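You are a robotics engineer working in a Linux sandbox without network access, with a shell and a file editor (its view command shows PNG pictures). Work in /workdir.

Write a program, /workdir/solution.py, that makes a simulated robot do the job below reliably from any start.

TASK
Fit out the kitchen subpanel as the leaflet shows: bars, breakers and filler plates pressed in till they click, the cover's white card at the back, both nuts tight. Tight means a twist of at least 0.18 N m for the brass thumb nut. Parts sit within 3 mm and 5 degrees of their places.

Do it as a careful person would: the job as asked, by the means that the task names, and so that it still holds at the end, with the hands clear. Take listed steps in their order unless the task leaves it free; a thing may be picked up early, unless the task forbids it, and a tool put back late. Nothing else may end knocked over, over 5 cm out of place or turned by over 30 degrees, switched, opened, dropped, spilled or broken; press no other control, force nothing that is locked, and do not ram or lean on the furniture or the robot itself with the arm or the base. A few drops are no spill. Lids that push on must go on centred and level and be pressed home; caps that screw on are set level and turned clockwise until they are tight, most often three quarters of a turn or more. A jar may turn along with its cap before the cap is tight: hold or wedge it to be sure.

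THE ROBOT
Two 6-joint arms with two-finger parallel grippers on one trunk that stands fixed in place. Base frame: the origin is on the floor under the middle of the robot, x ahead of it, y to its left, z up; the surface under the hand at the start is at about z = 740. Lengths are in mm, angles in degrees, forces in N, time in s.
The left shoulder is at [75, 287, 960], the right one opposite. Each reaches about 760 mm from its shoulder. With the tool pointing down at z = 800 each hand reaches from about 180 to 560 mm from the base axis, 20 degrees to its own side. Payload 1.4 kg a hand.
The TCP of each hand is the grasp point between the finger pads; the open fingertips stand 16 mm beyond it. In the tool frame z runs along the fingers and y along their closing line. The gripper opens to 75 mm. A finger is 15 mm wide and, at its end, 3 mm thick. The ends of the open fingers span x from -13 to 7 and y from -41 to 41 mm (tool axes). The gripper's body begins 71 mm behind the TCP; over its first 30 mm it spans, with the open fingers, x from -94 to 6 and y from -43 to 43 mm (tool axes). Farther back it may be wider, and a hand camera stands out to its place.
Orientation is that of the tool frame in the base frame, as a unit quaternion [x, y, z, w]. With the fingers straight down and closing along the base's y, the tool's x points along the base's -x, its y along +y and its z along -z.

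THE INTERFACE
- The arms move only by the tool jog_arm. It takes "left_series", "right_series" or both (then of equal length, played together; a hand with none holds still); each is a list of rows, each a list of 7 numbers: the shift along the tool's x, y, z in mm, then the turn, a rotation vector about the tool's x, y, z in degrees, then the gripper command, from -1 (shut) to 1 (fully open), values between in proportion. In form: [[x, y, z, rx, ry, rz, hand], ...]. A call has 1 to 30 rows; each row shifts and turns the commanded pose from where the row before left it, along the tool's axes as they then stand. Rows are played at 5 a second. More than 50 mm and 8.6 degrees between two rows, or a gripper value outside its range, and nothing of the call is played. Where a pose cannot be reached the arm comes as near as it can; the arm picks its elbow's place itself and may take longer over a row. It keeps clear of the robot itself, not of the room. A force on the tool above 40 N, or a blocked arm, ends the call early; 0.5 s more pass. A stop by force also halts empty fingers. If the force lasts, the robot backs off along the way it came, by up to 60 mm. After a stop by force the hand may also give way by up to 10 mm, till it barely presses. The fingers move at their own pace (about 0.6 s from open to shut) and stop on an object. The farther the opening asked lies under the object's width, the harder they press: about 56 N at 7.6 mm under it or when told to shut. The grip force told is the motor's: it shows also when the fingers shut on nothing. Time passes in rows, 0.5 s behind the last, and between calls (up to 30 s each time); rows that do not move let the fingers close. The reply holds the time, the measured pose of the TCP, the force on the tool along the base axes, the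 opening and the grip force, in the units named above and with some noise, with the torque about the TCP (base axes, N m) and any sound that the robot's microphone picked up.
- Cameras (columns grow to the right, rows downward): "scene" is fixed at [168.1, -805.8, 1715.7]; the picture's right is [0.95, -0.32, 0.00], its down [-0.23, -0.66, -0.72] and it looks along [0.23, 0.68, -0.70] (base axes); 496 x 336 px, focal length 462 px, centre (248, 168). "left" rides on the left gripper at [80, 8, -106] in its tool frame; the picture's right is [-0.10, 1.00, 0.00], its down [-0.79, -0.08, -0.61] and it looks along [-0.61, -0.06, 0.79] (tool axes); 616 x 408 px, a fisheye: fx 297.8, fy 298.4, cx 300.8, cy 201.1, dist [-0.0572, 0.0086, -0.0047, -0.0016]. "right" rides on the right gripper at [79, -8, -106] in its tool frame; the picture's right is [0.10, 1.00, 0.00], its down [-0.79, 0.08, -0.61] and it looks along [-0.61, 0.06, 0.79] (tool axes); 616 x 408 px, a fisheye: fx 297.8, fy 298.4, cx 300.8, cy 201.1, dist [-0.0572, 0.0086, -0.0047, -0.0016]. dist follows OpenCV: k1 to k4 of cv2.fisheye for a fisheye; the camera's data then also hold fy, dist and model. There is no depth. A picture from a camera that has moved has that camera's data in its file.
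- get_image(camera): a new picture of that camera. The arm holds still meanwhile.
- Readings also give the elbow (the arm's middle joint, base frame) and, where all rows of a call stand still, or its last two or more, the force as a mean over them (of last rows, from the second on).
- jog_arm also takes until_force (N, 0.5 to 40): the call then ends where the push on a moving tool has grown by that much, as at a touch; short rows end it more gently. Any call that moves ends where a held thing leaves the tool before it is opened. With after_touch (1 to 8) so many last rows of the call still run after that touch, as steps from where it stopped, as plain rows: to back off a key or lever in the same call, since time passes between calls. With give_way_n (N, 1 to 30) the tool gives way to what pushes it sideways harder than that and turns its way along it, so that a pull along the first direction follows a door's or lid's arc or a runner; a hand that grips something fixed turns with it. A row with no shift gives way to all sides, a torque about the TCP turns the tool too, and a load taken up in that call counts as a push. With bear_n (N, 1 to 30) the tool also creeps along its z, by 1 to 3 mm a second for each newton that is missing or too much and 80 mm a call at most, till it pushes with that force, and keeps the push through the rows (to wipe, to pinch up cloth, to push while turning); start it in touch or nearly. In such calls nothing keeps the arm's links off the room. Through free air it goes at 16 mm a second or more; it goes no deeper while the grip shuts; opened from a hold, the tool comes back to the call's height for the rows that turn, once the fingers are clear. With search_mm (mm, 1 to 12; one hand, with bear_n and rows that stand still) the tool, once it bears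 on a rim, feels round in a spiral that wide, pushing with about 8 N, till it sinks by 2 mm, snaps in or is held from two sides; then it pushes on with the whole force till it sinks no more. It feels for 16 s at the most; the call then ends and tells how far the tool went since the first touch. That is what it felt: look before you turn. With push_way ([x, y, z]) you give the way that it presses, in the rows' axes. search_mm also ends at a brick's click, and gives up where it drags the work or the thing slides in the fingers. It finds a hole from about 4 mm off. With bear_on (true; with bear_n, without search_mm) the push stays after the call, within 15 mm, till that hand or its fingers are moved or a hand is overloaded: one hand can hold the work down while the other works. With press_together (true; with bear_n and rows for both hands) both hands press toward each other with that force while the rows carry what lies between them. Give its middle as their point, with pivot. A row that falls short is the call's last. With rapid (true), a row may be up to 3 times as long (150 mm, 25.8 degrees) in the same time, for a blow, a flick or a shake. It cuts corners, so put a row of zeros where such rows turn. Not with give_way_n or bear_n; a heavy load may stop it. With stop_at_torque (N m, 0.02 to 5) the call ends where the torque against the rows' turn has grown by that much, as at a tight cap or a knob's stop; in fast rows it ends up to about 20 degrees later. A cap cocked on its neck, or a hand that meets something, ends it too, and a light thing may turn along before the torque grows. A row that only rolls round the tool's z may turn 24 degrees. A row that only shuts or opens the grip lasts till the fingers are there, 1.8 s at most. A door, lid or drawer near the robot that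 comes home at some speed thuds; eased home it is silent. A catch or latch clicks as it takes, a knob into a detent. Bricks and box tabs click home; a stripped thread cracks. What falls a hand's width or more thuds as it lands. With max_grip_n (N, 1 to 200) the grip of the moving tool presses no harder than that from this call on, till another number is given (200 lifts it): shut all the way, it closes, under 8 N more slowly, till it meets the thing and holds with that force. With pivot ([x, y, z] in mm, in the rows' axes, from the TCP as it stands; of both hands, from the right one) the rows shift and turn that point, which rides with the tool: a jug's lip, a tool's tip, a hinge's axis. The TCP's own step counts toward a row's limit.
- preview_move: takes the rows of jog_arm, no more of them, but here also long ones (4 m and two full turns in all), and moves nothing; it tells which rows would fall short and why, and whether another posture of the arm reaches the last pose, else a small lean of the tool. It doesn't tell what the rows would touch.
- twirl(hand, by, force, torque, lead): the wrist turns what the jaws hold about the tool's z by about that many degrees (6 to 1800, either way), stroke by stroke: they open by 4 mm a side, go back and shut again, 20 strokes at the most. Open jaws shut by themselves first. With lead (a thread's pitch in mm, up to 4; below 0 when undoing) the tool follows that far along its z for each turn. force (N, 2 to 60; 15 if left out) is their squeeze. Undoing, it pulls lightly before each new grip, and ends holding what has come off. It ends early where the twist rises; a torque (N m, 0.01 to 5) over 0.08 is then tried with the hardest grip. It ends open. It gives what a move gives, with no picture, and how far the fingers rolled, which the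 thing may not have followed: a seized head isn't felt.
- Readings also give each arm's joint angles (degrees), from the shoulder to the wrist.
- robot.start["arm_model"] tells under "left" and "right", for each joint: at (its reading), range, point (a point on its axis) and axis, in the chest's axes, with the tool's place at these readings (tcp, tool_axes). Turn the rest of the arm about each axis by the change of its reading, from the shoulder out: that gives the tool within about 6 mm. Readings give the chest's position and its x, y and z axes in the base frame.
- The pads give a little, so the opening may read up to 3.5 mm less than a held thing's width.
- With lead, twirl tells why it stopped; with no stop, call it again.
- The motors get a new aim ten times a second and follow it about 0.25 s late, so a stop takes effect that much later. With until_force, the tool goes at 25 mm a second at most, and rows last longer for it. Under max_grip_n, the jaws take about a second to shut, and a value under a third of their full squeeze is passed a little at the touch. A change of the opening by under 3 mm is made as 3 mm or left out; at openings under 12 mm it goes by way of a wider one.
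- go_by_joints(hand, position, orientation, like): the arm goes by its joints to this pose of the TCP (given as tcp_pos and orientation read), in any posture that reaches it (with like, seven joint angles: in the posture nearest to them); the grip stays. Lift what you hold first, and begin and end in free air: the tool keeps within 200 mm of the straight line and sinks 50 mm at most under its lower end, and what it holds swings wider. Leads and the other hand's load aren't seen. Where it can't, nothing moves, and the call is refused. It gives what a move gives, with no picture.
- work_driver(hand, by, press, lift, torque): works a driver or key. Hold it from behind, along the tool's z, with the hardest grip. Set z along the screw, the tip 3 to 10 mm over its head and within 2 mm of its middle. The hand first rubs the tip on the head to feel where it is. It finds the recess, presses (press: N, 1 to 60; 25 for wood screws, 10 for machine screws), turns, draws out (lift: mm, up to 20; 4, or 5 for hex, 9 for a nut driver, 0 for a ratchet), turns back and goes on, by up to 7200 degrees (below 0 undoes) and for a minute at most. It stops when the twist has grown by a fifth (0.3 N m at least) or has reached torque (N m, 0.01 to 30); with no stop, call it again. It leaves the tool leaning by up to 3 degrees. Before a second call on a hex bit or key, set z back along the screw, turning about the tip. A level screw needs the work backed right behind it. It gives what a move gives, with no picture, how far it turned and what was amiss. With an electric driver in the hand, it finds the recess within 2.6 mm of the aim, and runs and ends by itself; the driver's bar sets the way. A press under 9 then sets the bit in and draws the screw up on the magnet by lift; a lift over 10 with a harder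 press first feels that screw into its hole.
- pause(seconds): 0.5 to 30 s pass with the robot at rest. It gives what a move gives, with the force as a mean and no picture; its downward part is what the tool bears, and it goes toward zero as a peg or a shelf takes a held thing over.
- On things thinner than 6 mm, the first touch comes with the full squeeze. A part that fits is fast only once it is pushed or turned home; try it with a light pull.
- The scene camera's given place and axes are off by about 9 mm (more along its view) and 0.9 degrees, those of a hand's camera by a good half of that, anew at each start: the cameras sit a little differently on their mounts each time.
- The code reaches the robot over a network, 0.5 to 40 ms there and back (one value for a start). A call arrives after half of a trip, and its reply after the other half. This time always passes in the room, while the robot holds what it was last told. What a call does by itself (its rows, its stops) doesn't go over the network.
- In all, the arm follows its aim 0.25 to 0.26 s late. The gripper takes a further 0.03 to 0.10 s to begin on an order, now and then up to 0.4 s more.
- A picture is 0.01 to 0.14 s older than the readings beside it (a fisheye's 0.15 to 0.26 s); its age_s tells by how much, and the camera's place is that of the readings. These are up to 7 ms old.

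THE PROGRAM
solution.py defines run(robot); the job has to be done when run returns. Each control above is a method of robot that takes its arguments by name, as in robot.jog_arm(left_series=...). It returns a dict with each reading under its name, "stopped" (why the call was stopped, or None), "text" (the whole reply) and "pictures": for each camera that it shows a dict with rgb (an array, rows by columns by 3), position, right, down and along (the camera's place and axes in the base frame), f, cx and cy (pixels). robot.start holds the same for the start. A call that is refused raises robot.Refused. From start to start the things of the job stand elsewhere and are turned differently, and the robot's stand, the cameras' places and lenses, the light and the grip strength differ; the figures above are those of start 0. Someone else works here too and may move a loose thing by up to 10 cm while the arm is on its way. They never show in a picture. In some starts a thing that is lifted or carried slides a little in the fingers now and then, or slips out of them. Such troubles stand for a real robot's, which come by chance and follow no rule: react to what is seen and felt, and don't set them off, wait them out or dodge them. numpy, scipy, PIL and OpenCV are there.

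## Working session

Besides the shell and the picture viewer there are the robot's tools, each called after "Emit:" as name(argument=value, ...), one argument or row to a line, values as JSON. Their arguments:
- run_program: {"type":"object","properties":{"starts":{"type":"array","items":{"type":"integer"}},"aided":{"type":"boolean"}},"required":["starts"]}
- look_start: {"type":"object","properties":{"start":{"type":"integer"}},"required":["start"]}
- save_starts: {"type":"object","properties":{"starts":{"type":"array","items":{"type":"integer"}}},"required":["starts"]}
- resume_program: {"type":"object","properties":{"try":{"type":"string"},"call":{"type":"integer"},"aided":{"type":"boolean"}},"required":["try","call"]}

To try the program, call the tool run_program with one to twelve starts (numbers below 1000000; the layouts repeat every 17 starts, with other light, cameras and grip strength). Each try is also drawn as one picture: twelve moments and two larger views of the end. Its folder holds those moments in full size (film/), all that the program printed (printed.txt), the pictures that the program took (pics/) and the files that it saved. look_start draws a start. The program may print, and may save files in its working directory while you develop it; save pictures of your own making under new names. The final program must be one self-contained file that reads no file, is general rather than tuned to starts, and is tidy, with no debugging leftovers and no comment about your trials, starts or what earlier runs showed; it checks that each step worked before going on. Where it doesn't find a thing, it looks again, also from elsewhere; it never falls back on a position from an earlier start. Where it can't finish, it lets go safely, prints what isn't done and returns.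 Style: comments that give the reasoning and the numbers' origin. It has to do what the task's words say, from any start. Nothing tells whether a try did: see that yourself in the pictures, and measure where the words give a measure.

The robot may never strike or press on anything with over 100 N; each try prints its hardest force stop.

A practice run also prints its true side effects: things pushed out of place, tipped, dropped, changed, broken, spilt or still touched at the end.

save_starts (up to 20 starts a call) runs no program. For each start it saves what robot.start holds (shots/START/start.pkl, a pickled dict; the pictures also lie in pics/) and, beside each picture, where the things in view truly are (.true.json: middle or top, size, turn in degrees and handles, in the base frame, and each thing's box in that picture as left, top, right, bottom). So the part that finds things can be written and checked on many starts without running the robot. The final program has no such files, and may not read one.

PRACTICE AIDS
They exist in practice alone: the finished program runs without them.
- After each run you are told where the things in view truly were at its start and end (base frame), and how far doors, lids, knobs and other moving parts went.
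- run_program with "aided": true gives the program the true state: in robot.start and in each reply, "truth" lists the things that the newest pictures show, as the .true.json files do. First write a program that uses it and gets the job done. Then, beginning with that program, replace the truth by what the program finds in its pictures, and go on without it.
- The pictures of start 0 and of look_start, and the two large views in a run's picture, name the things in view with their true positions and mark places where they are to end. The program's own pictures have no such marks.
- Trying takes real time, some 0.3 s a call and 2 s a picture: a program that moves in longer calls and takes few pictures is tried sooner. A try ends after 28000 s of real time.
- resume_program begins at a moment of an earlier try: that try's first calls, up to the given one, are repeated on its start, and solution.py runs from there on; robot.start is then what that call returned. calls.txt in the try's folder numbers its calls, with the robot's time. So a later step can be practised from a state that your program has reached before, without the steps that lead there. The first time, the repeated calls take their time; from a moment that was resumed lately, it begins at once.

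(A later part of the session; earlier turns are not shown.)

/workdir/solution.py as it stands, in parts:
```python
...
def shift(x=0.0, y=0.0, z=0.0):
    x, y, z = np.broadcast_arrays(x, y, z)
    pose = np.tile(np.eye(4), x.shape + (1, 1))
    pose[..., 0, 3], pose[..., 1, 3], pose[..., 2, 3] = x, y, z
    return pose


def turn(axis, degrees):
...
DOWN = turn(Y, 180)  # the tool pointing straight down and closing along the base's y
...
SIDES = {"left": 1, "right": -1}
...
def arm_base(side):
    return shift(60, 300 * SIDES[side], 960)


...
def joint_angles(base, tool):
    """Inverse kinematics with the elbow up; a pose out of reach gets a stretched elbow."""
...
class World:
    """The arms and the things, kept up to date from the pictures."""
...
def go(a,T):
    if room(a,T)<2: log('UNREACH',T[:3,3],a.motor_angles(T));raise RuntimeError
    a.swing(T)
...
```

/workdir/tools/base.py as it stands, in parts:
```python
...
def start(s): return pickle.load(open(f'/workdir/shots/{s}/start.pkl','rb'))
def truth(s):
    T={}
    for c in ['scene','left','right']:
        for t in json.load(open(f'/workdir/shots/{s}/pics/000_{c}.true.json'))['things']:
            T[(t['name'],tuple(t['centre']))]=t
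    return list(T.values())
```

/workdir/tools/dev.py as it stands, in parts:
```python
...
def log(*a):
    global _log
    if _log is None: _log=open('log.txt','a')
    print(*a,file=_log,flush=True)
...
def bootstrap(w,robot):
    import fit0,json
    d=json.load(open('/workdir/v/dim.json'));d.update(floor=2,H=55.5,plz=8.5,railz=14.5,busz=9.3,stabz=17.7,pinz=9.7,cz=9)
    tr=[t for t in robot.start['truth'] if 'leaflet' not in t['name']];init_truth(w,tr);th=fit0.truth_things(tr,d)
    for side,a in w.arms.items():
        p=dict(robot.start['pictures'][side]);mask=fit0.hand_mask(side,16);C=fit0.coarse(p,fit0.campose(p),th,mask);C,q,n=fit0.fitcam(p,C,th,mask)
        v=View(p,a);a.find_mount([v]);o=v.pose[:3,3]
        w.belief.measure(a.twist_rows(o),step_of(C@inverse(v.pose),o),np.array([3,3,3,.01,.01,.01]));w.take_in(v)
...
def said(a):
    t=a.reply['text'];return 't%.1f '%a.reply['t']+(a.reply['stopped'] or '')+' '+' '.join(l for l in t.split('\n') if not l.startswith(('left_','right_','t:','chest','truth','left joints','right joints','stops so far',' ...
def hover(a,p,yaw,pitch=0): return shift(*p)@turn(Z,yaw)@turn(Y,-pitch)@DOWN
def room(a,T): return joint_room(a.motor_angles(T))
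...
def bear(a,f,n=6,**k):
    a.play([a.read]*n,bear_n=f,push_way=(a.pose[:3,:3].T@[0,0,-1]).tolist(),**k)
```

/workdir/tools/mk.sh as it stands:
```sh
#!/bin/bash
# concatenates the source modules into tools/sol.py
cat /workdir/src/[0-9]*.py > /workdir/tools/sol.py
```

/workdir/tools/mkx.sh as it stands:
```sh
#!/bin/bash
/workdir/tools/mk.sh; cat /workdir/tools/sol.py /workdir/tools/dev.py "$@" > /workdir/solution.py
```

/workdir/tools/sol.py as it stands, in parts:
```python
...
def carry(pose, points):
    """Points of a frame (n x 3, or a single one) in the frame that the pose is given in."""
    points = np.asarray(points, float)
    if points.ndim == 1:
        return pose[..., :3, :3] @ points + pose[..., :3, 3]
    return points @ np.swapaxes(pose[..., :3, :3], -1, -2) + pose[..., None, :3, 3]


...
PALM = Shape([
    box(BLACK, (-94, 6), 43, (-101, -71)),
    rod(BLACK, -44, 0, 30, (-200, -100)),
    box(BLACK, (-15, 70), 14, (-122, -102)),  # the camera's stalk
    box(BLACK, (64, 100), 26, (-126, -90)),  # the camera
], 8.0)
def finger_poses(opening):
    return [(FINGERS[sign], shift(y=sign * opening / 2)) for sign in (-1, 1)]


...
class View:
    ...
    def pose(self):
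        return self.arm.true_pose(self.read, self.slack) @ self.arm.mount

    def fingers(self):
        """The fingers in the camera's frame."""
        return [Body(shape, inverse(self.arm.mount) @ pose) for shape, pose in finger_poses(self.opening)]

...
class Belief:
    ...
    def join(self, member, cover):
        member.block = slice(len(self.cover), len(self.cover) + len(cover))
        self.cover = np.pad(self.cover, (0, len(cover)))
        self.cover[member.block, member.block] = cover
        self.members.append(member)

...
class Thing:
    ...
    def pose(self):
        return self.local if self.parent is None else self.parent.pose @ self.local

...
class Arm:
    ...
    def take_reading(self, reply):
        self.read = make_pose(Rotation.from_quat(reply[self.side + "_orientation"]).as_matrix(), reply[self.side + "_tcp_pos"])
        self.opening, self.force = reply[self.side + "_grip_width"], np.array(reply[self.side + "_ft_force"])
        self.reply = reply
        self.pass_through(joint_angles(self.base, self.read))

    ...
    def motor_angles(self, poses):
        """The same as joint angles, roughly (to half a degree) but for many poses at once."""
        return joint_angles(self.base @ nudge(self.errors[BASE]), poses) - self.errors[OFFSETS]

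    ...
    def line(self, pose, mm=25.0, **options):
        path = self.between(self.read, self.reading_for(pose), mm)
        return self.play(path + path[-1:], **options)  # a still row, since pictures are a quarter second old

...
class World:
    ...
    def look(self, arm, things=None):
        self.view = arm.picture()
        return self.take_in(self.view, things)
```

```bash
cd /workdir
cd tools; python - <<'E'
from base import *
import numpy as np
for s in range(17):
    T=truth(s);o=[]
    for t in T:
        n=t['name'];c=t['centre']
        if 'leaflet' in n: lf=(c,t['yaw'],t['size']);continue
        if any(k in n for k in('enclosure','cover','carrier')): continue
        r=min(np.hypot(c[0]-60,c[1]-300),np.hypot(c[0]-60,c[1]+300))
        if t['tilt']>2 or t['foot_top_z'][0]<745 or r>520: o.append('%s(%d,%d,%d y%d t%d r%d)'%(''.join(w[:3] for w in n.split()[:2]),*c,t['yaw'],t['tilt'],r))
    print(s,len(T),'leaf',lf[0][:2],lf[1],' '.join(o))
print(lf)
E
```

```text
Traceback (most recent call last):
  File "<stdin>", line 11, in <module>
NameError: name 'lf' is not defined
```

```bash
cd /workdir/tools; sed -n 1,25p base.py; ls ../shots/0 ../shots/0/pics; python - <<'E'
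from base import *
import numpy as np
for s in range(17):
    T=truth(s);o=[];lf=None
    for t in T:
        n=t['name'];c=t['centre']
        if 'leaflet' in n: lf=(c,t['yaw'],t['size']);continue
        if any(k in n for k in('enclosure','cover','carrier')): continue
        r=min(np.hypot(c[0]-60,c[1]-300),np.hypot(c[0]-60,c[1]+300))
        if t['tilt']>2 or t['foot_top_z'][0]<745 or r>520: o.append('%s(%d,%d,%d y%d t%d r%d)'%(''.join(w[:3] for w in n.split()[:2]),*c,t['yaw'],t['tilt'],r))
    print(s,len(T),'leaf',lf,' '.join(o))
E
```

```text
import numpy as np, cv2, pickle, json
from scipy.spatial.transform import Rotation as Rot
def rx(a):
    c,s=np.cos(np.radians(a)),np.sin(np.radians(a));return np.array([[1,0,0],[0,c,-s],[0,s,c]])
def ry(a):
    c,s=np.cos(np.radians(a)),np.sin(np.radians(a));return np.array([[c,0,s],[0,1,0],[-s,0,c]])
def rz(a):
    c,s=np.cos(np.radians(a)),np.sin(np.radians(a));return np.array([[c,-s,0],[s,c,0],[0,0,1]])
def pose(R=None,p=(0,0,0)):
    T=np.eye(4)
    if R is not None:T[:3,:3]=R
    T[:3,3]=p;return T
def inv(T): return pose(T[:3,:3].T,-T[:3,:3].T@T[:3,3])
DOWN=np.diag([-1.,1,-1])
def down(p,yaw=0,pitch=0): return pose(rz(yaw)@ry(-pitch)@DOWN,p)
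SIDE={'left':1,'right':-1}
def ik(side,T):
    s=SIDE[side];R=T[:3,:3]
    W=T[:3,3]+R@[-44,0,-166.3]-[60,300*s,960]
    a1=np.degrees(np.arctan2(W[1],W[0]))
    M=rz(-a1)@R@DOWN
    pit,a6,a7=Rot.from_matrix(M).as_euler('YXZ',degrees=True)
    P=np.array([np.hypot(W[0],W[1])-20,0,W[2]])+ry(pit)@[0,0,74]
    L1,L2=264,np.hypot(245,60);d=np.hypot(P[0],P[2])
    c=(L1*L1+L2*L2-d*d)/(2*L1*L2)
../shots/0:
pics
start.pkl

../shots/0/pics:
000_left.json
000_left.png
000_left.true.json
000_right.json
000_right.png
000_right.true.json
000_scene.json
000_scene.png
000_scene.true.json
0 16 leaf None whineu(591,-107,761 y-91 t0 r564) gregro(628,-214,761 y-91 t0 r574) brathu(580,-249,757 y-91 t0 r522) brathu(691,27,748 y-166 t0 r687)
1 16 leaf None gregro(553,-248,756 y-154 t86 r495) brathu(544,5,748 y57 t0 r566)
2 16 leaf None blusin(210,-90,753 y-179 t100 r258) brathu(517,-7,757 y57 t0 r542)
3 16 leaf None redsin(484,-42,749 y-54 t90 r496) whineu(580,-168,761 y-90 t0 r536) gregro(676,-286,748 y-62 t90 r616) brathu(600,-285,757 y58 t0 r540) brathu(623,-80,752 y-91 t53 r604)
4 16 leaf None bladou(324,-109,765 y179 t104 r325) redsin(495,-59,753 y89 t98 r497) whineu(579,-173,761 y-91 t0 r534) gregro(653,-250,755 y-115 t78 r595) brathu(637,-31,748 y71 t0 r636)
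5 16 leaf None gregro(555,-204,755 y-63 t79 r504) brathu(540,-18,748 y-45 t0 r556)
6 16 leaf None gregro(578,-203,748 y96 t90 r527) brathu(527,-20,753 y177 t90 r544)
7 16 leaf None bladou(329,48,768 y161 t71 r368) redsin(422,87,754 y90 t91 r420) gresin(505,-20,782 y-90 t0 r525) whineu(580,-18,761 y-90 t0 r591) gregro(648,-97,757 y-115 t75 r622) brathu(565,-148,757 y-46 t0 r527) brathu(646,75,753 y-16 t90 r627)
8 16 leaf None redsin(505,-17,782 y-90 t0 r527) whineu(580,-68,761 y-90 t0 r569) gregro(707,-149,748 y82 t90 r664) brathu(573,-210,757 y-90 t0 r520) brathu(623,-30,757 y-90 t0 r624)
9 16 leaf None bladou(221,-18,765 y180 t98 r324) blusin(228,-122,757 y180 t89 r244) brathu(523,-30,757 y-90 t0 r535)
10 16 leaf None whineu(530,32,761 y-90 t0 r541) gregro(632,-57,751 y52 t102 r621) brathu(613,112,748 y-174 t0 r584)
11 16 leaf None redsin(419,28,773 y-100 t0 r450) blusin(284,-90,758 y180 t83 r307) whineu(530,-68,761 y-90 t0 r524) gregro(611,-194,755 y-178 t90 r561) brathu(573,-30,757 y-90 t0 r579)
12 16 leaf None bladou(279,108,767 y-180 t75 r291) whineu(530,32,761 y-90 t0 r541) gregro(622,-48,753 y-33 t90 r615) brathu(573,70,757 y-90 t0 r562)
13 16 leaf None bladou(324,84,763 y124 t97 r341) gresin(505,-20,782 y-90 t0 r525) whineu(580,-18,761 y-90 t0 r591) gregro(671,-96,753 y-134 t90 r644) brathu(563,-156,757 y138 t0 r523) brathu(683,152,748 y-107 t0 r640)
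14 16 leaf None bladou(347,140,764 y119 t80 r328) redsin(461,161,773 y-112 t0 r424) yelsin(505,-23,782 y-90 t0 r524) blusin(322,51,756 y180 t79 r361) gresin(505,30,782 y-90 t0 r520) whineu(580,52,757 y-89 t90 r576) gregro(634,-89,757 y114 t90 r611) brathu(573,-110,757 y-90 t0 r547) brathu(664,163,748 y40 t0 r619)
15 16 leaf None gregro(552,-198,755 y-110 t77 r502) brathu(556,22,748 y6 t0 r568)
16 16 leaf None gresin(505,-20,782 y-90 t0 r525) whineu(580,-18,761 y-90 t0 r591) gregro(627,-152,757 y-60 t90 r585) brathu(573,-160,757 y-90 t0 r531) brathu(623,20,757 y-90 t0 r628)
```

```bash
cd /workdir; cat > tools/x6.py <<'E'
SURVEY={'left':[(-45,330,0,5),(-35,400,80,20),(-10,300,0,5),(-15,400,-80,20),(25,400,80,20),(35,330,0,5)],
        'right':[(45,330,0,5),(35,400,-80,20),(20,400,80,20),(15,300,0,5),(-10,400,-60,15),(-10,330,0,5)]}
def run(robot):
    w=World(robot);out=[]
    for side,a in w.arms.items():
        out.append((side,dict(robot.start['pictures'][side]),a.opening,a.slack.copy()))
    for side,a in w.arms.items():
        for h,r,roll,lean in SURVEY[side]:
            T=a.base@turn(Z,h)@shift(r,0,0)@turn(Z,roll)@turn(Y,lean)@DOWN;go(a,T)
            rep=robot.get_image(camera=side);out.append((side,dict(rep['pictures'][side]),a.opening,a.slack.copy()))
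    st={k:v for k,v in robot.start.items() if k!='pictures'}
    pickle.dump((st,out),open('survey.pkl','wb'))
E
tools/mkx.sh tools/x6.py; cd tools; python - <<'E'
exec(open('../solution.py').read())
for side in SIDES:
    for h,r,roll,lean in SURVEY[side]:
        T=arm_base(side)@turn(Z,h)@shift(r,0,0)@turn(Z,roll)@turn(Y,lean)@DOWN
        print(side,T[:3,3],joint_angles(arm_base(side),T))
E
```

```text
left [293.3  66.7 960. ] [-45.   27.7 -14.3  -8.4   0.   -0. ]
left [387.7  70.6 960. ] [-21.9  39.1 -27.5  -3.5 -18.3  65.6]
left [355.4 247.9 960. ] [-10.   20.6  -4.2 -11.4  -0.    0. ]
left [446.4 196.5 960. ] [-28.1  39.1 -27.5  -3.5  18.3 -65.6]
left [422.5 469.  960. ] [ 38.1  39.1 -27.5  -3.5 -18.3  65.6]
left [330.3 489.3 960. ] [ 35.   27.7 -14.3  -8.4  -0.   -0. ]
right [293.3 -66.7 960. ] [ 45.   27.7 -14.3  -8.4  -0.    0. ]
right [387.7 -70.6 960. ] [ 21.9  39.1 -27.5  -3.5  18.3 -65.6]
right [ 435.9 -163.2  960. ] [ 33.1  39.1 -27.5  -3.5 -18.3  65.6]
right [ 349.8 -222.4  960. ] [ 15.   20.6  -4.2 -11.4  -0.    0. ]
right [ 453.9 -369.5  960. ] [-19.5  46.8 -42.6   5.4  11.5 -49.5]
right [ 385.  -357.3  960. ] [-10.   27.7 -14.3  -8.4  -0.    0. ]
```

```bash
cd /workdir; sed -i 's/,400,80,20/,370,80,20/g; s/,400,-80,20/,370,-80,20/g; s/(-10,400,-60,15)/(-5,340,-60,15)/' tools/x6.py; tools/mkx.sh tools/x6.py
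```

```text
(no output)
```

Emit:
run_program(
  starts=[102,103,104,105,106,107,108,109,110],
  aided=true,
)

```text
start 102: the program ran to its end; ended at 38 s after 24 calls; force stops 0; side effects: none; picture: runs/017_start102/film.png
truly, at the start (base frame, mm): subpanel enclosure middle [463.0, 160.0, 775.0], turned -96.0 degrees; subpanel cover middle [539.0, 494.0, 753.0], turned 90.0 degrees; black double breaker middle [361.0, -59.0, 782.0], turned -7.0 degrees; red single breaker middle [448.0, -66.0, 782.0], turned 87.0 degrees; red single breaker middle [404.0, -184.0, 782.0], turned -91.0 degrees; yellow single breaker middle [515.0, -160.0, 782.0], turned -91.0 degrees; blue single breaker middle [405.0, -129.0, 782.0], turned -91.0 degrees; green single breaker middle [516.0, -107.0, 782.0], turned -91.0 degrees; blue single breaker middle [403.0, -239.0, 782.0], turned -91.0 degrees; white neutral bar middle [591.0, -107.0, 761.0], turned -91.0 degrees; green ground bar middle [628.0, -214.0, 761.0], turned -91.0 degrees; white filler plate middle [505.0, -207.0, 756.0], turned -91.0 degrees; white filler plate middle [504.0, -257.0, 756.0], turned -91.0 degrees; brass thumb nut middle [580.0, -249.0, 757.0], turned -91.0 degrees; brass thumb nut middle [691.0, 27.0, 748.0], turned -166.0 degrees; breaker carrier middle [500.0, -152.0, 748.0], turned -91.0 degrees
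truly, at the end (base frame, mm): subpanel enclosure middle [463.0, 160.0, 775.0], turned -96.0 degrees; subpanel cover middle [539.0, 494.0, 753.0], turned 90.0 degrees; black double breaker middle [361.0, -59.0, 782.0], turned -7.0 degrees; red single breaker middle [448.0, -66.0, 782.0], turned 87.0 degrees; red single breaker middle [404.0, -184.0, 782.0], turned -91.0 degrees; yellow single breaker middle [515.0, -160.0, 782.0], turned -91.0 degrees; blue single breaker middle [405.0, -129.0, 782.0], turned -91.0 degrees; green single breaker middle [516.0, -107.0, 782.0], turned -91.0 degrees; blue single breaker middle [403.0, -239.0, 782.0], turned -91.0 degrees; white neutral bar middle [591.0, -107.0, 761.0], turned -91.0 degrees; green ground bar middle [628.0, -214.0, 761.0], turned -91.0 degrees; white filler plate middle [505.0, -207.0, 756.0], turned -91.0 degrees; white filler plate middle [504.0, -257.0, 756.0], turned -91.0 degrees; brass thumb nut middle [580.0, -249.0, 757.0], turned -91.0 degrees; brass thumb nut middle [691.0, 27.0, 748.0], turned -166.0 degrees; breaker carrier middle [500.0, -152.0, 748.0], turned -91.0 degrees

start 103: the program ran to its end; ended at 37 s after 24 calls; force stops 0; side effects: none; picture: runs/017_start103/film.png
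truly, at the start (base frame, mm): subpanel enclosure middle [355.0, 49.0, 775.0], turned 3.0 degrees; subpanel cover middle [388.0, 440.0, 753.0], turned -18.0 degrees; black double breaker middle [295.0, -127.0, 782.0], turned -90.0 degrees; red single breaker middle [405.0, -117.0, 782.0], turned -90.0 degrees; red single breaker middle [295.0, -250.0, 782.0], turned -90.0 degrees; yellow single breaker middle [405.0, -223.0, 782.0], turned -90.0 degrees; blue single breaker middle [295.0, -195.0, 782.0], turned -90.0 degrees; green single breaker middle [405.0, -170.0, 782.0], turned -90.0 degrees; blue single breaker middle [295.0, -305.0, 782.0], turned -90.0 degrees; white neutral bar middle [480.0, -168.0, 761.0], turned -90.0 degrees; green ground bar middle [553.0, -248.0, 756.0], turned -154.0 degrees; white filler plate middle [397.0, -270.0, 756.0], turned -90.0 degrees; white filler plate middle [397.0, -320.0, 756.0], turned -90.0 degrees; brass thumb nut middle [497.0, -312.0, 757.0], turned -168.0 degrees; brass thumb nut middle [544.0, 5.0, 748.0], turned 57.0 degrees; breaker carrier middle [390.0, -215.0, 748.0], turned -90.0 degrees
truly, at the end (base frame, mm): subpanel enclosure middle [355.0, 49.0, 775.0], turned 3.0 degrees; subpanel cover middle [388.0, 440.0, 753.0], turned -18.0 degrees; black double breaker middle [295.0, -127.0, 782.0], turned -90.0 degrees; red single breaker middle [405.0, -117.0, 782.0], turned -90.0 degrees; red single breaker middle [295.0, -250.0, 782.0], turned -90.0 degrees; yellow single breaker middle [405.0, -223.0, 782.0], turned -90.0 degrees; blue single breaker middle [295.0, -195.0, 782.0], turned -90.0 degrees; green single breaker middle [405.0, -170.0, 782.0], turned -90.0 degrees; blue single breaker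 middle [295.0, -305.0, 782.0], turned -90.0 degrees; white neutral bar middle [480.0, -168.0, 761.0], turned -90.0 degrees; green ground bar middle [553.0, -248.0, 756.0], turned -154.0 degrees; white filler plate middle [397.0, -270.0, 756.0], turned -90.0 degrees; white filler plate middle [397.0, -320.0, 756.0], turned -90.0 degrees; brass thumb nut middle [497.0, -312.0, 757.0], turned -168.0 degrees; brass thumb nut middle [544.0, 5.0, 748.0], turned 57.0 degrees; breaker carrier middle [390.0, -215.0, 748.0], turned -90.0 degrees

start 104: the program ran to its end; ended at 37 s after 24 calls; force stops 0; side effects: none; picture: runs/017_start104/film.png
truly, at the start (base frame, mm): subpanel enclosure middle [364.0, 197.0, 775.0], turned -120.0 degrees; subpanel cover middle [369.0, 555.0, 753.0], turned 75.0 degrees; black double breaker middle [292.0, -32.0, 782.0], turned -89.0 degrees; red single breaker middle [402.0, -20.0, 782.0], turned -89.0 degrees; red single breaker middle [295.0, -155.0, 782.0], turned -89.0 degrees; yellow single breaker middle [404.0, -125.0, 782.0], turned -89.0 degrees; blue single breaker middle [210.0, -90.0, 753.0], turned -179.0 degrees; green single breaker middle [403.0, -72.0, 782.0], turned -89.0 degrees; blue single breaker middle [296.0, -210.0, 782.0], turned -89.0 degrees; white neutral bar middle [478.0, -69.0, 761.0], turned -89.0 degrees; green ground bar middle [520.0, -175.0, 761.0], turned -89.0 degrees; white filler plate middle [397.0, -173.0, 756.0], turned -89.0 degrees; white filler plate middle [398.0, -223.0, 756.0], turned -89.0 degrees; brass thumb nut middle [474.0, -211.0, 757.0], turned -89.0 degrees; brass thumb nut middle [517.0, -7.0, 757.0], turned 57.0 degrees; breaker carrier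 middle [389.0, -118.0, 748.0], turned -89.0 degrees
truly, at the end (base frame, mm): subpanel enclosure middle [364.0, 197.0, 775.0], turned -120.0 degrees; subpanel cover middle [369.0, 555.0, 753.0], turned 75.0 degrees; black double breaker middle [292.0, -32.0, 782.0], turned -89.0 degrees; red single breaker middle [402.0, -20.0, 782.0], turned -89.0 degrees; red single breaker middle [295.0, -155.0, 782.0], turned -89.0 degrees; yellow single breaker middle [404.0, -125.0, 782.0], turned -89.0 degrees; blue single breaker middle [210.0, -90.0, 753.0], turned -179.0 degrees; green single breaker middle [403.0, -72.0, 782.0], turned -89.0 degrees; blue single breaker middle [296.0, -210.0, 782.0], turned -89.0 degrees; white neutral bar middle [478.0, -69.0, 761.0], turned -89.0 degrees; green ground bar middle [520.0, -175.0, 761.0], turned -89.0 degrees; white filler plate middle [397.0, -173.0, 756.0], turned -89.0 degrees; white filler plate middle [398.0, -223.0, 756.0], turned -89.0 degrees; brass thumb nut middle [474.0, -211.0, 757.0], turned -89.0 degrees; brass thumb nut middle [517.0, -7.0, 757.0], turned 57.0 degrees; breaker carrier middle [389.0, -118.0, 748.0], turned -89.0 degrees

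start 105: the program ran to its end; ended at 37 s after 24 calls; force stops 0; side effects: none; picture: runs/017_start105/film.png
truly, at the start (base frame, mm): subpanel enclosure middle [484.0, 159.0, 775.0], turned -163.0 degrees; subpanel cover middle [493.0, 462.0, 753.0], turned 94.0 degrees; black double breaker middle [395.0, -127.0, 782.0], turned -90.0 degrees; red single breaker middle [484.0, -42.0, 749.0], turned -54.0 degrees; red single breaker middle [395.0, -250.0, 782.0], turned -90.0 degrees; yellow single breaker middle [505.0, -223.0, 782.0], turned -90.0 degrees; blue single breaker middle [395.0, -195.0, 782.0], turned -90.0 degrees; green single breaker middle [505.0, -170.0, 782.0], turned -90.0 degrees; blue single breaker middle [395.0, -305.0, 782.0], turned -90.0 degrees; white neutral bar middle [580.0, -168.0, 761.0], turned -90.0 degrees; green ground bar middle [676.0, -286.0, 748.0], turned -62.0 degrees; white filler plate middle [497.0, -270.0, 756.0], turned -90.0 degrees; white filler plate middle [497.0, -320.0, 756.0], turned -90.0 degrees; brass thumb nut middle [600.0, -285.0, 757.0], turned 58.0 degrees; brass thumb nut middle [623.0, -80.0, 752.0], turned -91.0 degrees; breaker carrier middle [490.0, -215.0, 748.0], turned -90.0 degrees
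truly, at the end (base frame, mm): subpanel enclosure middle [484.0, 159.0, 775.0], turned -163.0 degrees; subpanel cover middle [493.0, 462.0, 753.0], turned 94.0 degrees; black double breaker middle [395.0, -127.0, 782.0], turned -90.0 degrees; red single breaker middle [484.0, -42.0, 749.0], turned -54.0 degrees; red single breaker middle [395.0, -250.0, 782.0], turned -90.0 degrees; yellow single breaker middle [505.0, -223.0, 782.0], turned -90.0 degrees; blue single breaker middle [395.0, -195.0, 782.0], turned -90.0 degrees; green single breaker middle [505.0, -170.0, 782.0], turned -90.0 degrees; blue single breaker middle [395.0, -305.0, 782.0], turned -90.0 degrees; white neutral bar middle [580.0, -168.0, 761.0], turned -90.0 degrees; green ground bar middle [676.0, -286.0, 748.0], turned -62.0 degrees; white filler plate middle [497.0, -270.0, 756.0], turned -90.0 degrees; white filler plate middle [497.0, -320.0, 756.0], turned -90.0 degrees; brass thumb nut middle [600.0, -285.0, 757.0], turned 58.0 degrees; brass thumb nut middle [623.0, -80.0, 752.0], turned -91.0 degrees; breaker carrier middle [490.0, -215.0, 748.0], turned -90.0 degrees

start 106: the program ran to its end; ended at 37 s after 24 calls; force stops 0; side effects: none; picture: runs/017_start106/film.png
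truly, at the start (base frame, mm): subpanel enclosure middle [471.0, 130.0, 775.0], turned 8.0 degrees; subpanel cover middle [487.0, 421.0, 753.0], turned 11.0 degrees; black double breaker middle [324.0, -109.0, 765.0], turned 179.0 degrees; red single breaker middle [495.0, -59.0, 753.0], turned 89.0 degrees; red single breaker middle [393.0, -252.0, 782.0], turned -91.0 degrees; yellow single breaker middle [504.0, -226.0, 782.0], turned -91.0 degrees; blue single breaker middle [394.0, -197.0, 782.0], turned -91.0 degrees; green single breaker middle [504.0, -173.0, 782.0], turned -91.0 degrees; blue single breaker middle [393.0, -307.0, 782.0], turned -91.0 degrees; white neutral bar middle [579.0, -173.0, 761.0], turned -91.0 degrees; green ground bar middle [653.0, -250.0, 755.0], turned -115.0 degrees; white filler plate middle [495.0, -273.0, 756.0], turned -91.0 degrees; white filler plate middle [495.0, -323.0, 756.0], turned -91.0 degrees; brass thumb nut middle [571.0, -314.0, 757.0], turned -91.0 degrees; brass thumb nut middle [637.0, -31.0, 748.0], turned 71.0 degrees; breaker carrier middle [489.0, -218.0, 748.0], turned -91.0 degrees
truly, at the end (base frame, mm): subpanel enclosure middle [471.0, 130.0, 775.0], turned 8.0 degrees; subpanel cover middle [487.0, 421.0, 753.0], turned 11.0 degrees; black double breaker middle [324.0, -109.0, 765.0], turned 179.0 degrees; red single breaker middle [495.0, -59.0, 753.0], turned 89.0 degrees; red single breaker middle [393.0, -252.0, 782.0], turned -91.0 degrees; yellow single breaker middle [504.0, -226.0, 782.0], turned -91.0 degrees; blue single breaker middle [394.0, -197.0, 782.0], turned -91.0 degrees; green single breaker middle [504.0, -173.0, 782.0], turned -91.0 degrees; blue single breaker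 middle [393.0, -307.0, 782.0], turned -91.0 degrees; white neutral bar middle [579.0, -173.0, 761.0], turned -91.0 degrees; green ground bar middle [653.0, -250.0, 755.0], turned -115.0 degrees; white filler plate middle [495.0, -273.0, 756.0], turned -91.0 degrees; white filler plate middle [495.0, -323.0, 756.0], turned -91.0 degrees; brass thumb nut middle [571.0, -314.0, 757.0], turned -91.0 degrees; brass thumb nut middle [637.0, -31.0, 748.0], turned 71.0 degrees; breaker carrier middle [489.0, -218.0, 748.0], turned -91.0 degrees

start 107: the program ran to its end; ended at 37 s after 24 calls; force stops 0; side effects: none; picture: runs/017_start107/film.png
truly, at the start (base frame, mm): subpanel enclosure middle [364.0, 141.0, 775.0], turned -82.0 degrees; subpanel cover middle [406.0, 430.0, 753.0], turned -176.0 degrees; black double breaker middle [295.0, -77.0, 782.0], turned -90.0 degrees; red single breaker middle [405.0, -67.0, 782.0], turned -90.0 degrees; red single breaker middle [295.0, -200.0, 782.0], turned -90.0 degrees; yellow single breaker middle [405.0, -173.0, 782.0], turned -90.0 degrees; blue single breaker middle [295.0, -145.0, 782.0], turned -90.0 degrees; green single breaker middle [405.0, -120.0, 782.0], turned -90.0 degrees; blue single breaker middle [295.0, -255.0, 782.0], turned -90.0 degrees; white neutral bar middle [480.0, -118.0, 761.0], turned -90.0 degrees; green ground bar middle [555.0, -204.0, 755.0], turned -63.0 degrees; white filler plate middle [397.0, -220.0, 756.0], turned -90.0 degrees; white filler plate middle [397.0, -270.0, 756.0], turned -90.0 degrees; brass thumb nut middle [474.0, -241.0, 757.0], turned -116.0 degrees; brass thumb nut middle [540.0, -18.0, 748.0], turned -45.0 degrees; breaker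 carrier middle [390.0, -165.0, 748.0], turned -90.0 degrees
truly, at the end (base frame, mm): subpanel enclosure middle [364.0, 141.0, 775.0], turned -82.0 degrees; subpanel cover middle [406.0, 430.0, 753.0], turned -176.0 degrees; black double breaker middle [295.0, -77.0, 782.0], turned -90.0 degrees; red single breaker middle [405.0, -67.0, 782.0], turned -90.0 degrees; red single breaker middle [295.0, -200.0, 782.0], turned -90.0 degrees; yellow single breaker middle [405.0, -173.0, 782.0], turned -90.0 degrees; blue single breaker middle [295.0, -145.0, 782.0], turned -90.0 degrees; green single breaker middle [405.0, -120.0, 782.0], turned -90.0 degrees; blue single breaker middle [295.0, -255.0, 782.0], turned -90.0 degrees; white neutral bar middle [480.0, -118.0, 761.0], turned -90.0 degrees; green ground bar middle [555.0, -204.0, 755.0], turned -63.0 degrees; white filler plate middle [397.0, -220.0, 756.0], turned -90.0 degrees; white filler plate middle [397.0, -270.0, 756.0], turned -90.0 degrees; brass thumb nut middle [474.0, -241.0, 757.0], turned -116.0 degrees; brass thumb nut middle [540.0, -18.0, 748.0], turned -45.0 degrees; breaker carrier middle [390.0, -165.0, 748.0], turned -90.0 degrees

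start 108: the program ran to its end; ended at 37 s after 24 calls; force stops 0; side effects: none; picture: runs/017_start108/film.png
truly, at the start (base frame, mm): subpanel enclosure middle [366.0, 122.0, 775.0], turned -85.0 degrees; subpanel cover middle [438.0, 499.0, 753.0], turned -78.0 degrees; black double breaker middle [295.0, -77.0, 782.0], turned -90.0 degrees; red single breaker middle [405.0, -67.0, 782.0], turned -90.0 degrees; red single breaker middle [295.0, -200.0, 782.0], turned -90.0 degrees; yellow single breaker middle [405.0, -173.0, 782.0], turned -90.0 degrees; blue single breaker middle [295.0, -145.0, 782.0], turned -90.0 degrees; green single breaker middle [405.0, -120.0, 782.0], turned -90.0 degrees; blue single breaker middle [295.0, -255.0, 782.0], turned -90.0 degrees; white neutral bar middle [480.0, -118.0, 761.0], turned -90.0 degrees; green ground bar middle [578.0, -203.0, 748.0], turned 96.0 degrees; white filler plate middle [375.0, -222.0, 756.0], turned -176.0 degrees; white filler plate middle [397.0, -270.0, 756.0], turned -90.0 degrees; brass thumb nut middle [451.0, -257.0, 757.0], turned -23.0 degrees; brass thumb nut middle [527.0, -20.0, 753.0], turned 177.0 degrees; breaker carrier middle [390.0, -165.0, 748.0], turned -90.0 degrees
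truly, at the end (base frame, mm): subpanel enclosure middle [366.0, 122.0, 775.0], turned -85.0 degrees; subpanel cover middle [438.0, 499.0, 753.0], turned -78.0 degrees; black double breaker middle [295.0, -77.0, 782.0], turned -90.0 degrees; red single breaker middle [405.0, -67.0, 782.0], turned -90.0 degrees; red single breaker middle [295.0, -200.0, 782.0], turned -90.0 degrees; yellow single breaker middle [405.0, -173.0, 782.0], turned -90.0 degrees; blue single breaker middle [295.0, -145.0, 782.0], turned -90.0 degrees; green single breaker middle [405.0, -120.0, 782.0], turned -90.0 degrees; blue single breaker middle [295.0, -255.0, 782.0], turned -90.0 degrees; white neutral bar middle [480.0, -118.0, 761.0], turned -90.0 degrees; green ground bar middle [578.0, -203.0, 748.0], turned 96.0 degrees; white filler plate middle [375.0, -222.0, 756.0], turned -176.0 degrees; white filler plate middle [397.0, -270.0, 756.0], turned -90.0 degrees; brass thumb nut middle [451.0, -257.0, 757.0], turned -23.0 degrees; brass thumb nut middle [527.0, -20.0, 753.0], turned 177.0 degrees; breaker carrier middle [390.0, -165.0, 748.0], turned -90.0 degrees

start 109: the program ran to its end; ended at 38 s after 24 calls; force stops 0; side effects: none; picture: runs/017_start109/film.png
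truly, at the start (base frame, mm): subpanel enclosure middle [520.0, 284.0, 775.0], turned 7.0 degrees; subpanel cover middle [483.0, 610.0, 753.0], turned -32.0 degrees; black double breaker middle [329.0, 48.0, 768.0], turned 161.0 degrees; red single breaker middle [422.0, 87.0, 754.0], turned 90.0 degrees; red single breaker middle [395.0, -100.0, 782.0], turned -90.0 degrees; yellow single breaker middle [505.0, -73.0, 782.0], turned -90.0 degrees; blue single breaker middle [395.0, -45.0, 782.0], turned -90.0 degrees; green single breaker middle [505.0, -20.0, 782.0], turned -90.0 degrees; blue single breaker middle [395.0, -155.0, 782.0], turned -90.0 degrees; white neutral bar middle [580.0, -18.0, 761.0], turned -90.0 degrees; green ground bar middle [648.0, -97.0, 757.0], turned -115.0 degrees; white filler plate middle [474.0, -122.0, 756.0], turned 100.0 degrees; white filler plate middle [497.0, -170.0, 756.0], turned -90.0 degrees; brass thumb nut middle [565.0, -148.0, 757.0], turned -46.0 degrees; brass thumb nut middle [646.0, 75.0, 753.0], turned -16.0 degrees; breaker carrier middle [490.0, -65.0, 748.0], turned -90.0 degrees
truly, at the end (base frame, mm): subpanel enclosure middle [520.0, 284.0, 775.0], turned 7.0 degrees; subpanel cover middle [483.0, 610.0, 753.0], turned -32.0 degrees; black double breaker middle [329.0, 48.0, 768.0], turned 161.0 degrees; red single breaker middle [422.0, 87.0, 754.0], turned 90.0 degrees; red single breaker middle [395.0, -100.0, 782.0], turned -90.0 degrees; yellow single breaker middle [505.0, -73.0, 782.0], turned -90.0 degrees; blue single breaker middle [395.0, -45.0, 782.0], turned -90.0 degrees; green single breaker middle [505.0, -20.0, 782.0], turned -90.0 degrees; blue single breaker middle [395.0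, -155.0, 782.0], turned -90.0 degrees; white neutral bar middle [580.0, -18.0, 761.0], turned -90.0 degrees; green ground bar middle [648.0, -97.0, 757.0], turned -115.0 degrees; white filler plate middle [474.0, -122.0, 756.0], turned 100.0 degrees; white filler plate middle [497.0, -170.0, 756.0], turned -90.0 degrees; brass thumb nut middle [565.0, -148.0, 757.0], turned -46.0 degrees; brass thumb nut middle [646.0, 75.0, 753.0], turned -16.0 degrees; breaker carrier middle [490.0, -65.0, 748.0], turned -90.0 degrees

start 110: the program ran to its end; ended at 37 s after 24 calls; force stops 0; side effects: none; picture: runs/017_start110/film.png
truly, at the start (base frame, mm): subpanel enclosure middle [481.0, 209.0, 775.0], turned -49.0 degrees; subpanel cover middle [517.0, 570.0, 753.0], turned -106.0 degrees; black double breaker middle [395.0, -27.0, 782.0], turned -90.0 degrees; red single breaker middle [505.0, -17.0, 782.0], turned -90.0 degrees; red single breaker middle [395.0, -150.0, 782.0], turned -90.0 degrees; yellow single breaker middle [505.0, -123.0, 782.0], turned -90.0 degrees; blue single breaker middle [395.0, -95.0, 782.0], turned -90.0 degrees; green single breaker middle [505.0, -70.0, 782.0], turned -90.0 degrees; blue single breaker middle [395.0, -205.0, 782.0], turned -90.0 degrees; white neutral bar middle [580.0, -68.0, 761.0], turned -90.0 degrees; green ground bar middle [707.0, -149.0, 748.0], turned 82.0 degrees; white filler plate middle [497.0, -170.0, 756.0], turned -90.0 degrees; white filler plate middle [497.0, -220.0, 756.0], turned -90.0 degrees; brass thumb nut middle [573.0, -210.0, 757.0], turned -90.0 degrees; brass thumb nut middle [623.0, -30.0, 757.0], turned -90.0 degrees; breaker carrier middle [490.0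, -115.0, 748.0], turned -90.0 degrees
truly, at the end (base frame, mm): subpanel enclosure middle [481.0, 209.0, 775.0], turned -49.0 degrees; subpanel cover middle [517.0, 570.0, 753.0], turned -106.0 degrees; black double breaker middle [395.0, -27.0, 782.0], turned -90.0 degrees; red single breaker middle [505.0, -17.0, 782.0], turned -90.0 degrees; red single breaker middle [395.0, -150.0, 782.0], turned -90.0 degrees; yellow single breaker middle [505.0, -123.0, 782.0], turned -90.0 degrees; blue single breaker middle [395.0, -95.0, 782.0], turned -90.0 degrees; green single breaker middle [505.0, -70.0, 782.0], turned -90.0 degrees; blue single breaker middle [395.0, -205.0, 782.0], turned -90.0 degrees; white neutral bar middle [580.0, -68.0, 761.0], turned -90.0 degrees; green ground bar middle [707.0, -149.0, 748.0], turned 82.0 degrees; white filler plate middle [497.0, -170.0, 756.0], turned -90.0 degrees; white filler plate middle [497.0, -220.0, 756.0], turned -90.0 degrees; brass thumb nut middle [573.0, -210.0, 757.0], turned -90.0 degrees; brass thumb nut middle [623.0, -30.0, 757.0], turned -90.0 degrees; breaker carrier middle [490.0, -115.0, 748.0], turned -90.0 degrees
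```

```bash
cd /workdir; ls runs | tail -9
```

```text
017_start102
017_start103
017_start104
017_start105
017_start106
017_start107
017_start108
017_start109
017_start110
```

```bash
cd /workdir; cat >> tools/x6.py <<'E'
    if not os.getcwd().endswith('112'): return
    a=w.arms['right'];w=World(robot);bootstrap(w,robot);a.belief=None
    for b in w.arms.values(): b.take_reading(rep)
    a=w.arms['right'];a.grip=-1
    for p,yaw,pit in (((330,-150,930),30,0),((380,-120,900),90,10),((400,-150,880),-30,0),((450,-200,860),40,35)):
        go(a,hover(a,p,yaw,pit));w.look(a)
    pts=np.vstack([PALM.corners]+[carry(p,s.corners) for s,p in finger_poses(0)])
    for roll,tilt,r in ((0,50,560),(0,60,580),(0,70,600),(45,60,580),(45,72,600),(90,65,600),(90,78,620),(-90,70,600),(110,60,580)):
        T=a.base@turn(Z,-3)@shift(r,0,740-960)@turn(Y,-tilt)@turn(Z,roll)@DOWN
        low=carry(T,pts)[:,2].min()-740
        if room(a,shift(z=30-low)@T)<2: log('skip',roll,tilt,a.motor_angles(T));continue
        go(a,shift(z=70-low)@T);w.look(a);a.line(shift(z=25-low)@T);bear(a,4,14)
        P=carry(a.pose,pts);i=P[:,2].argmin();log(roll,tilt,'model lowest %.1f'%(P[i,2]-740),pts[i],'up',a.pose[2,:3]*100,'tcp h %.1f'%(a.pose[2,3]-740),a.force,a.reply['right_torque'],said(a))
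        bear(a,1,4);a.line(shift(z=50)@a.pose)
    for roll,tilt in ((90,45),(90,58),(90,70)):
        T=a.base@turn(Z,-3)@shift(400,0,740-960)@turn(Z,roll)@turn(Y,tilt)@DOWN
        low=carry(T,pts)[:,2].min()-740
        if room(a,shift(z=30-low)@T)<2: log('skip',roll,tilt,a.motor_angles(T));continue
        go(a,shift(z=70-low)@T);w.look(a);a.line(shift(z=25-low)@T);bear(a,4,14)
        P=carry(a.pose,pts);i=P[:,2].argmin();log('slope',tilt,'model lowest %.1f'%(P[i,2]-740),pts[i],'up',a.pose[2,:3]*100,'tcp h %.1f'%(a.pose[2,3]-740),a.force,a.reply['right_torque'],said(a))
        bear(a,1,4);a.line(shift(z=50)@a.pose)
E
tools/mkx.sh tools/x6.py
```

```text
(no output)
```

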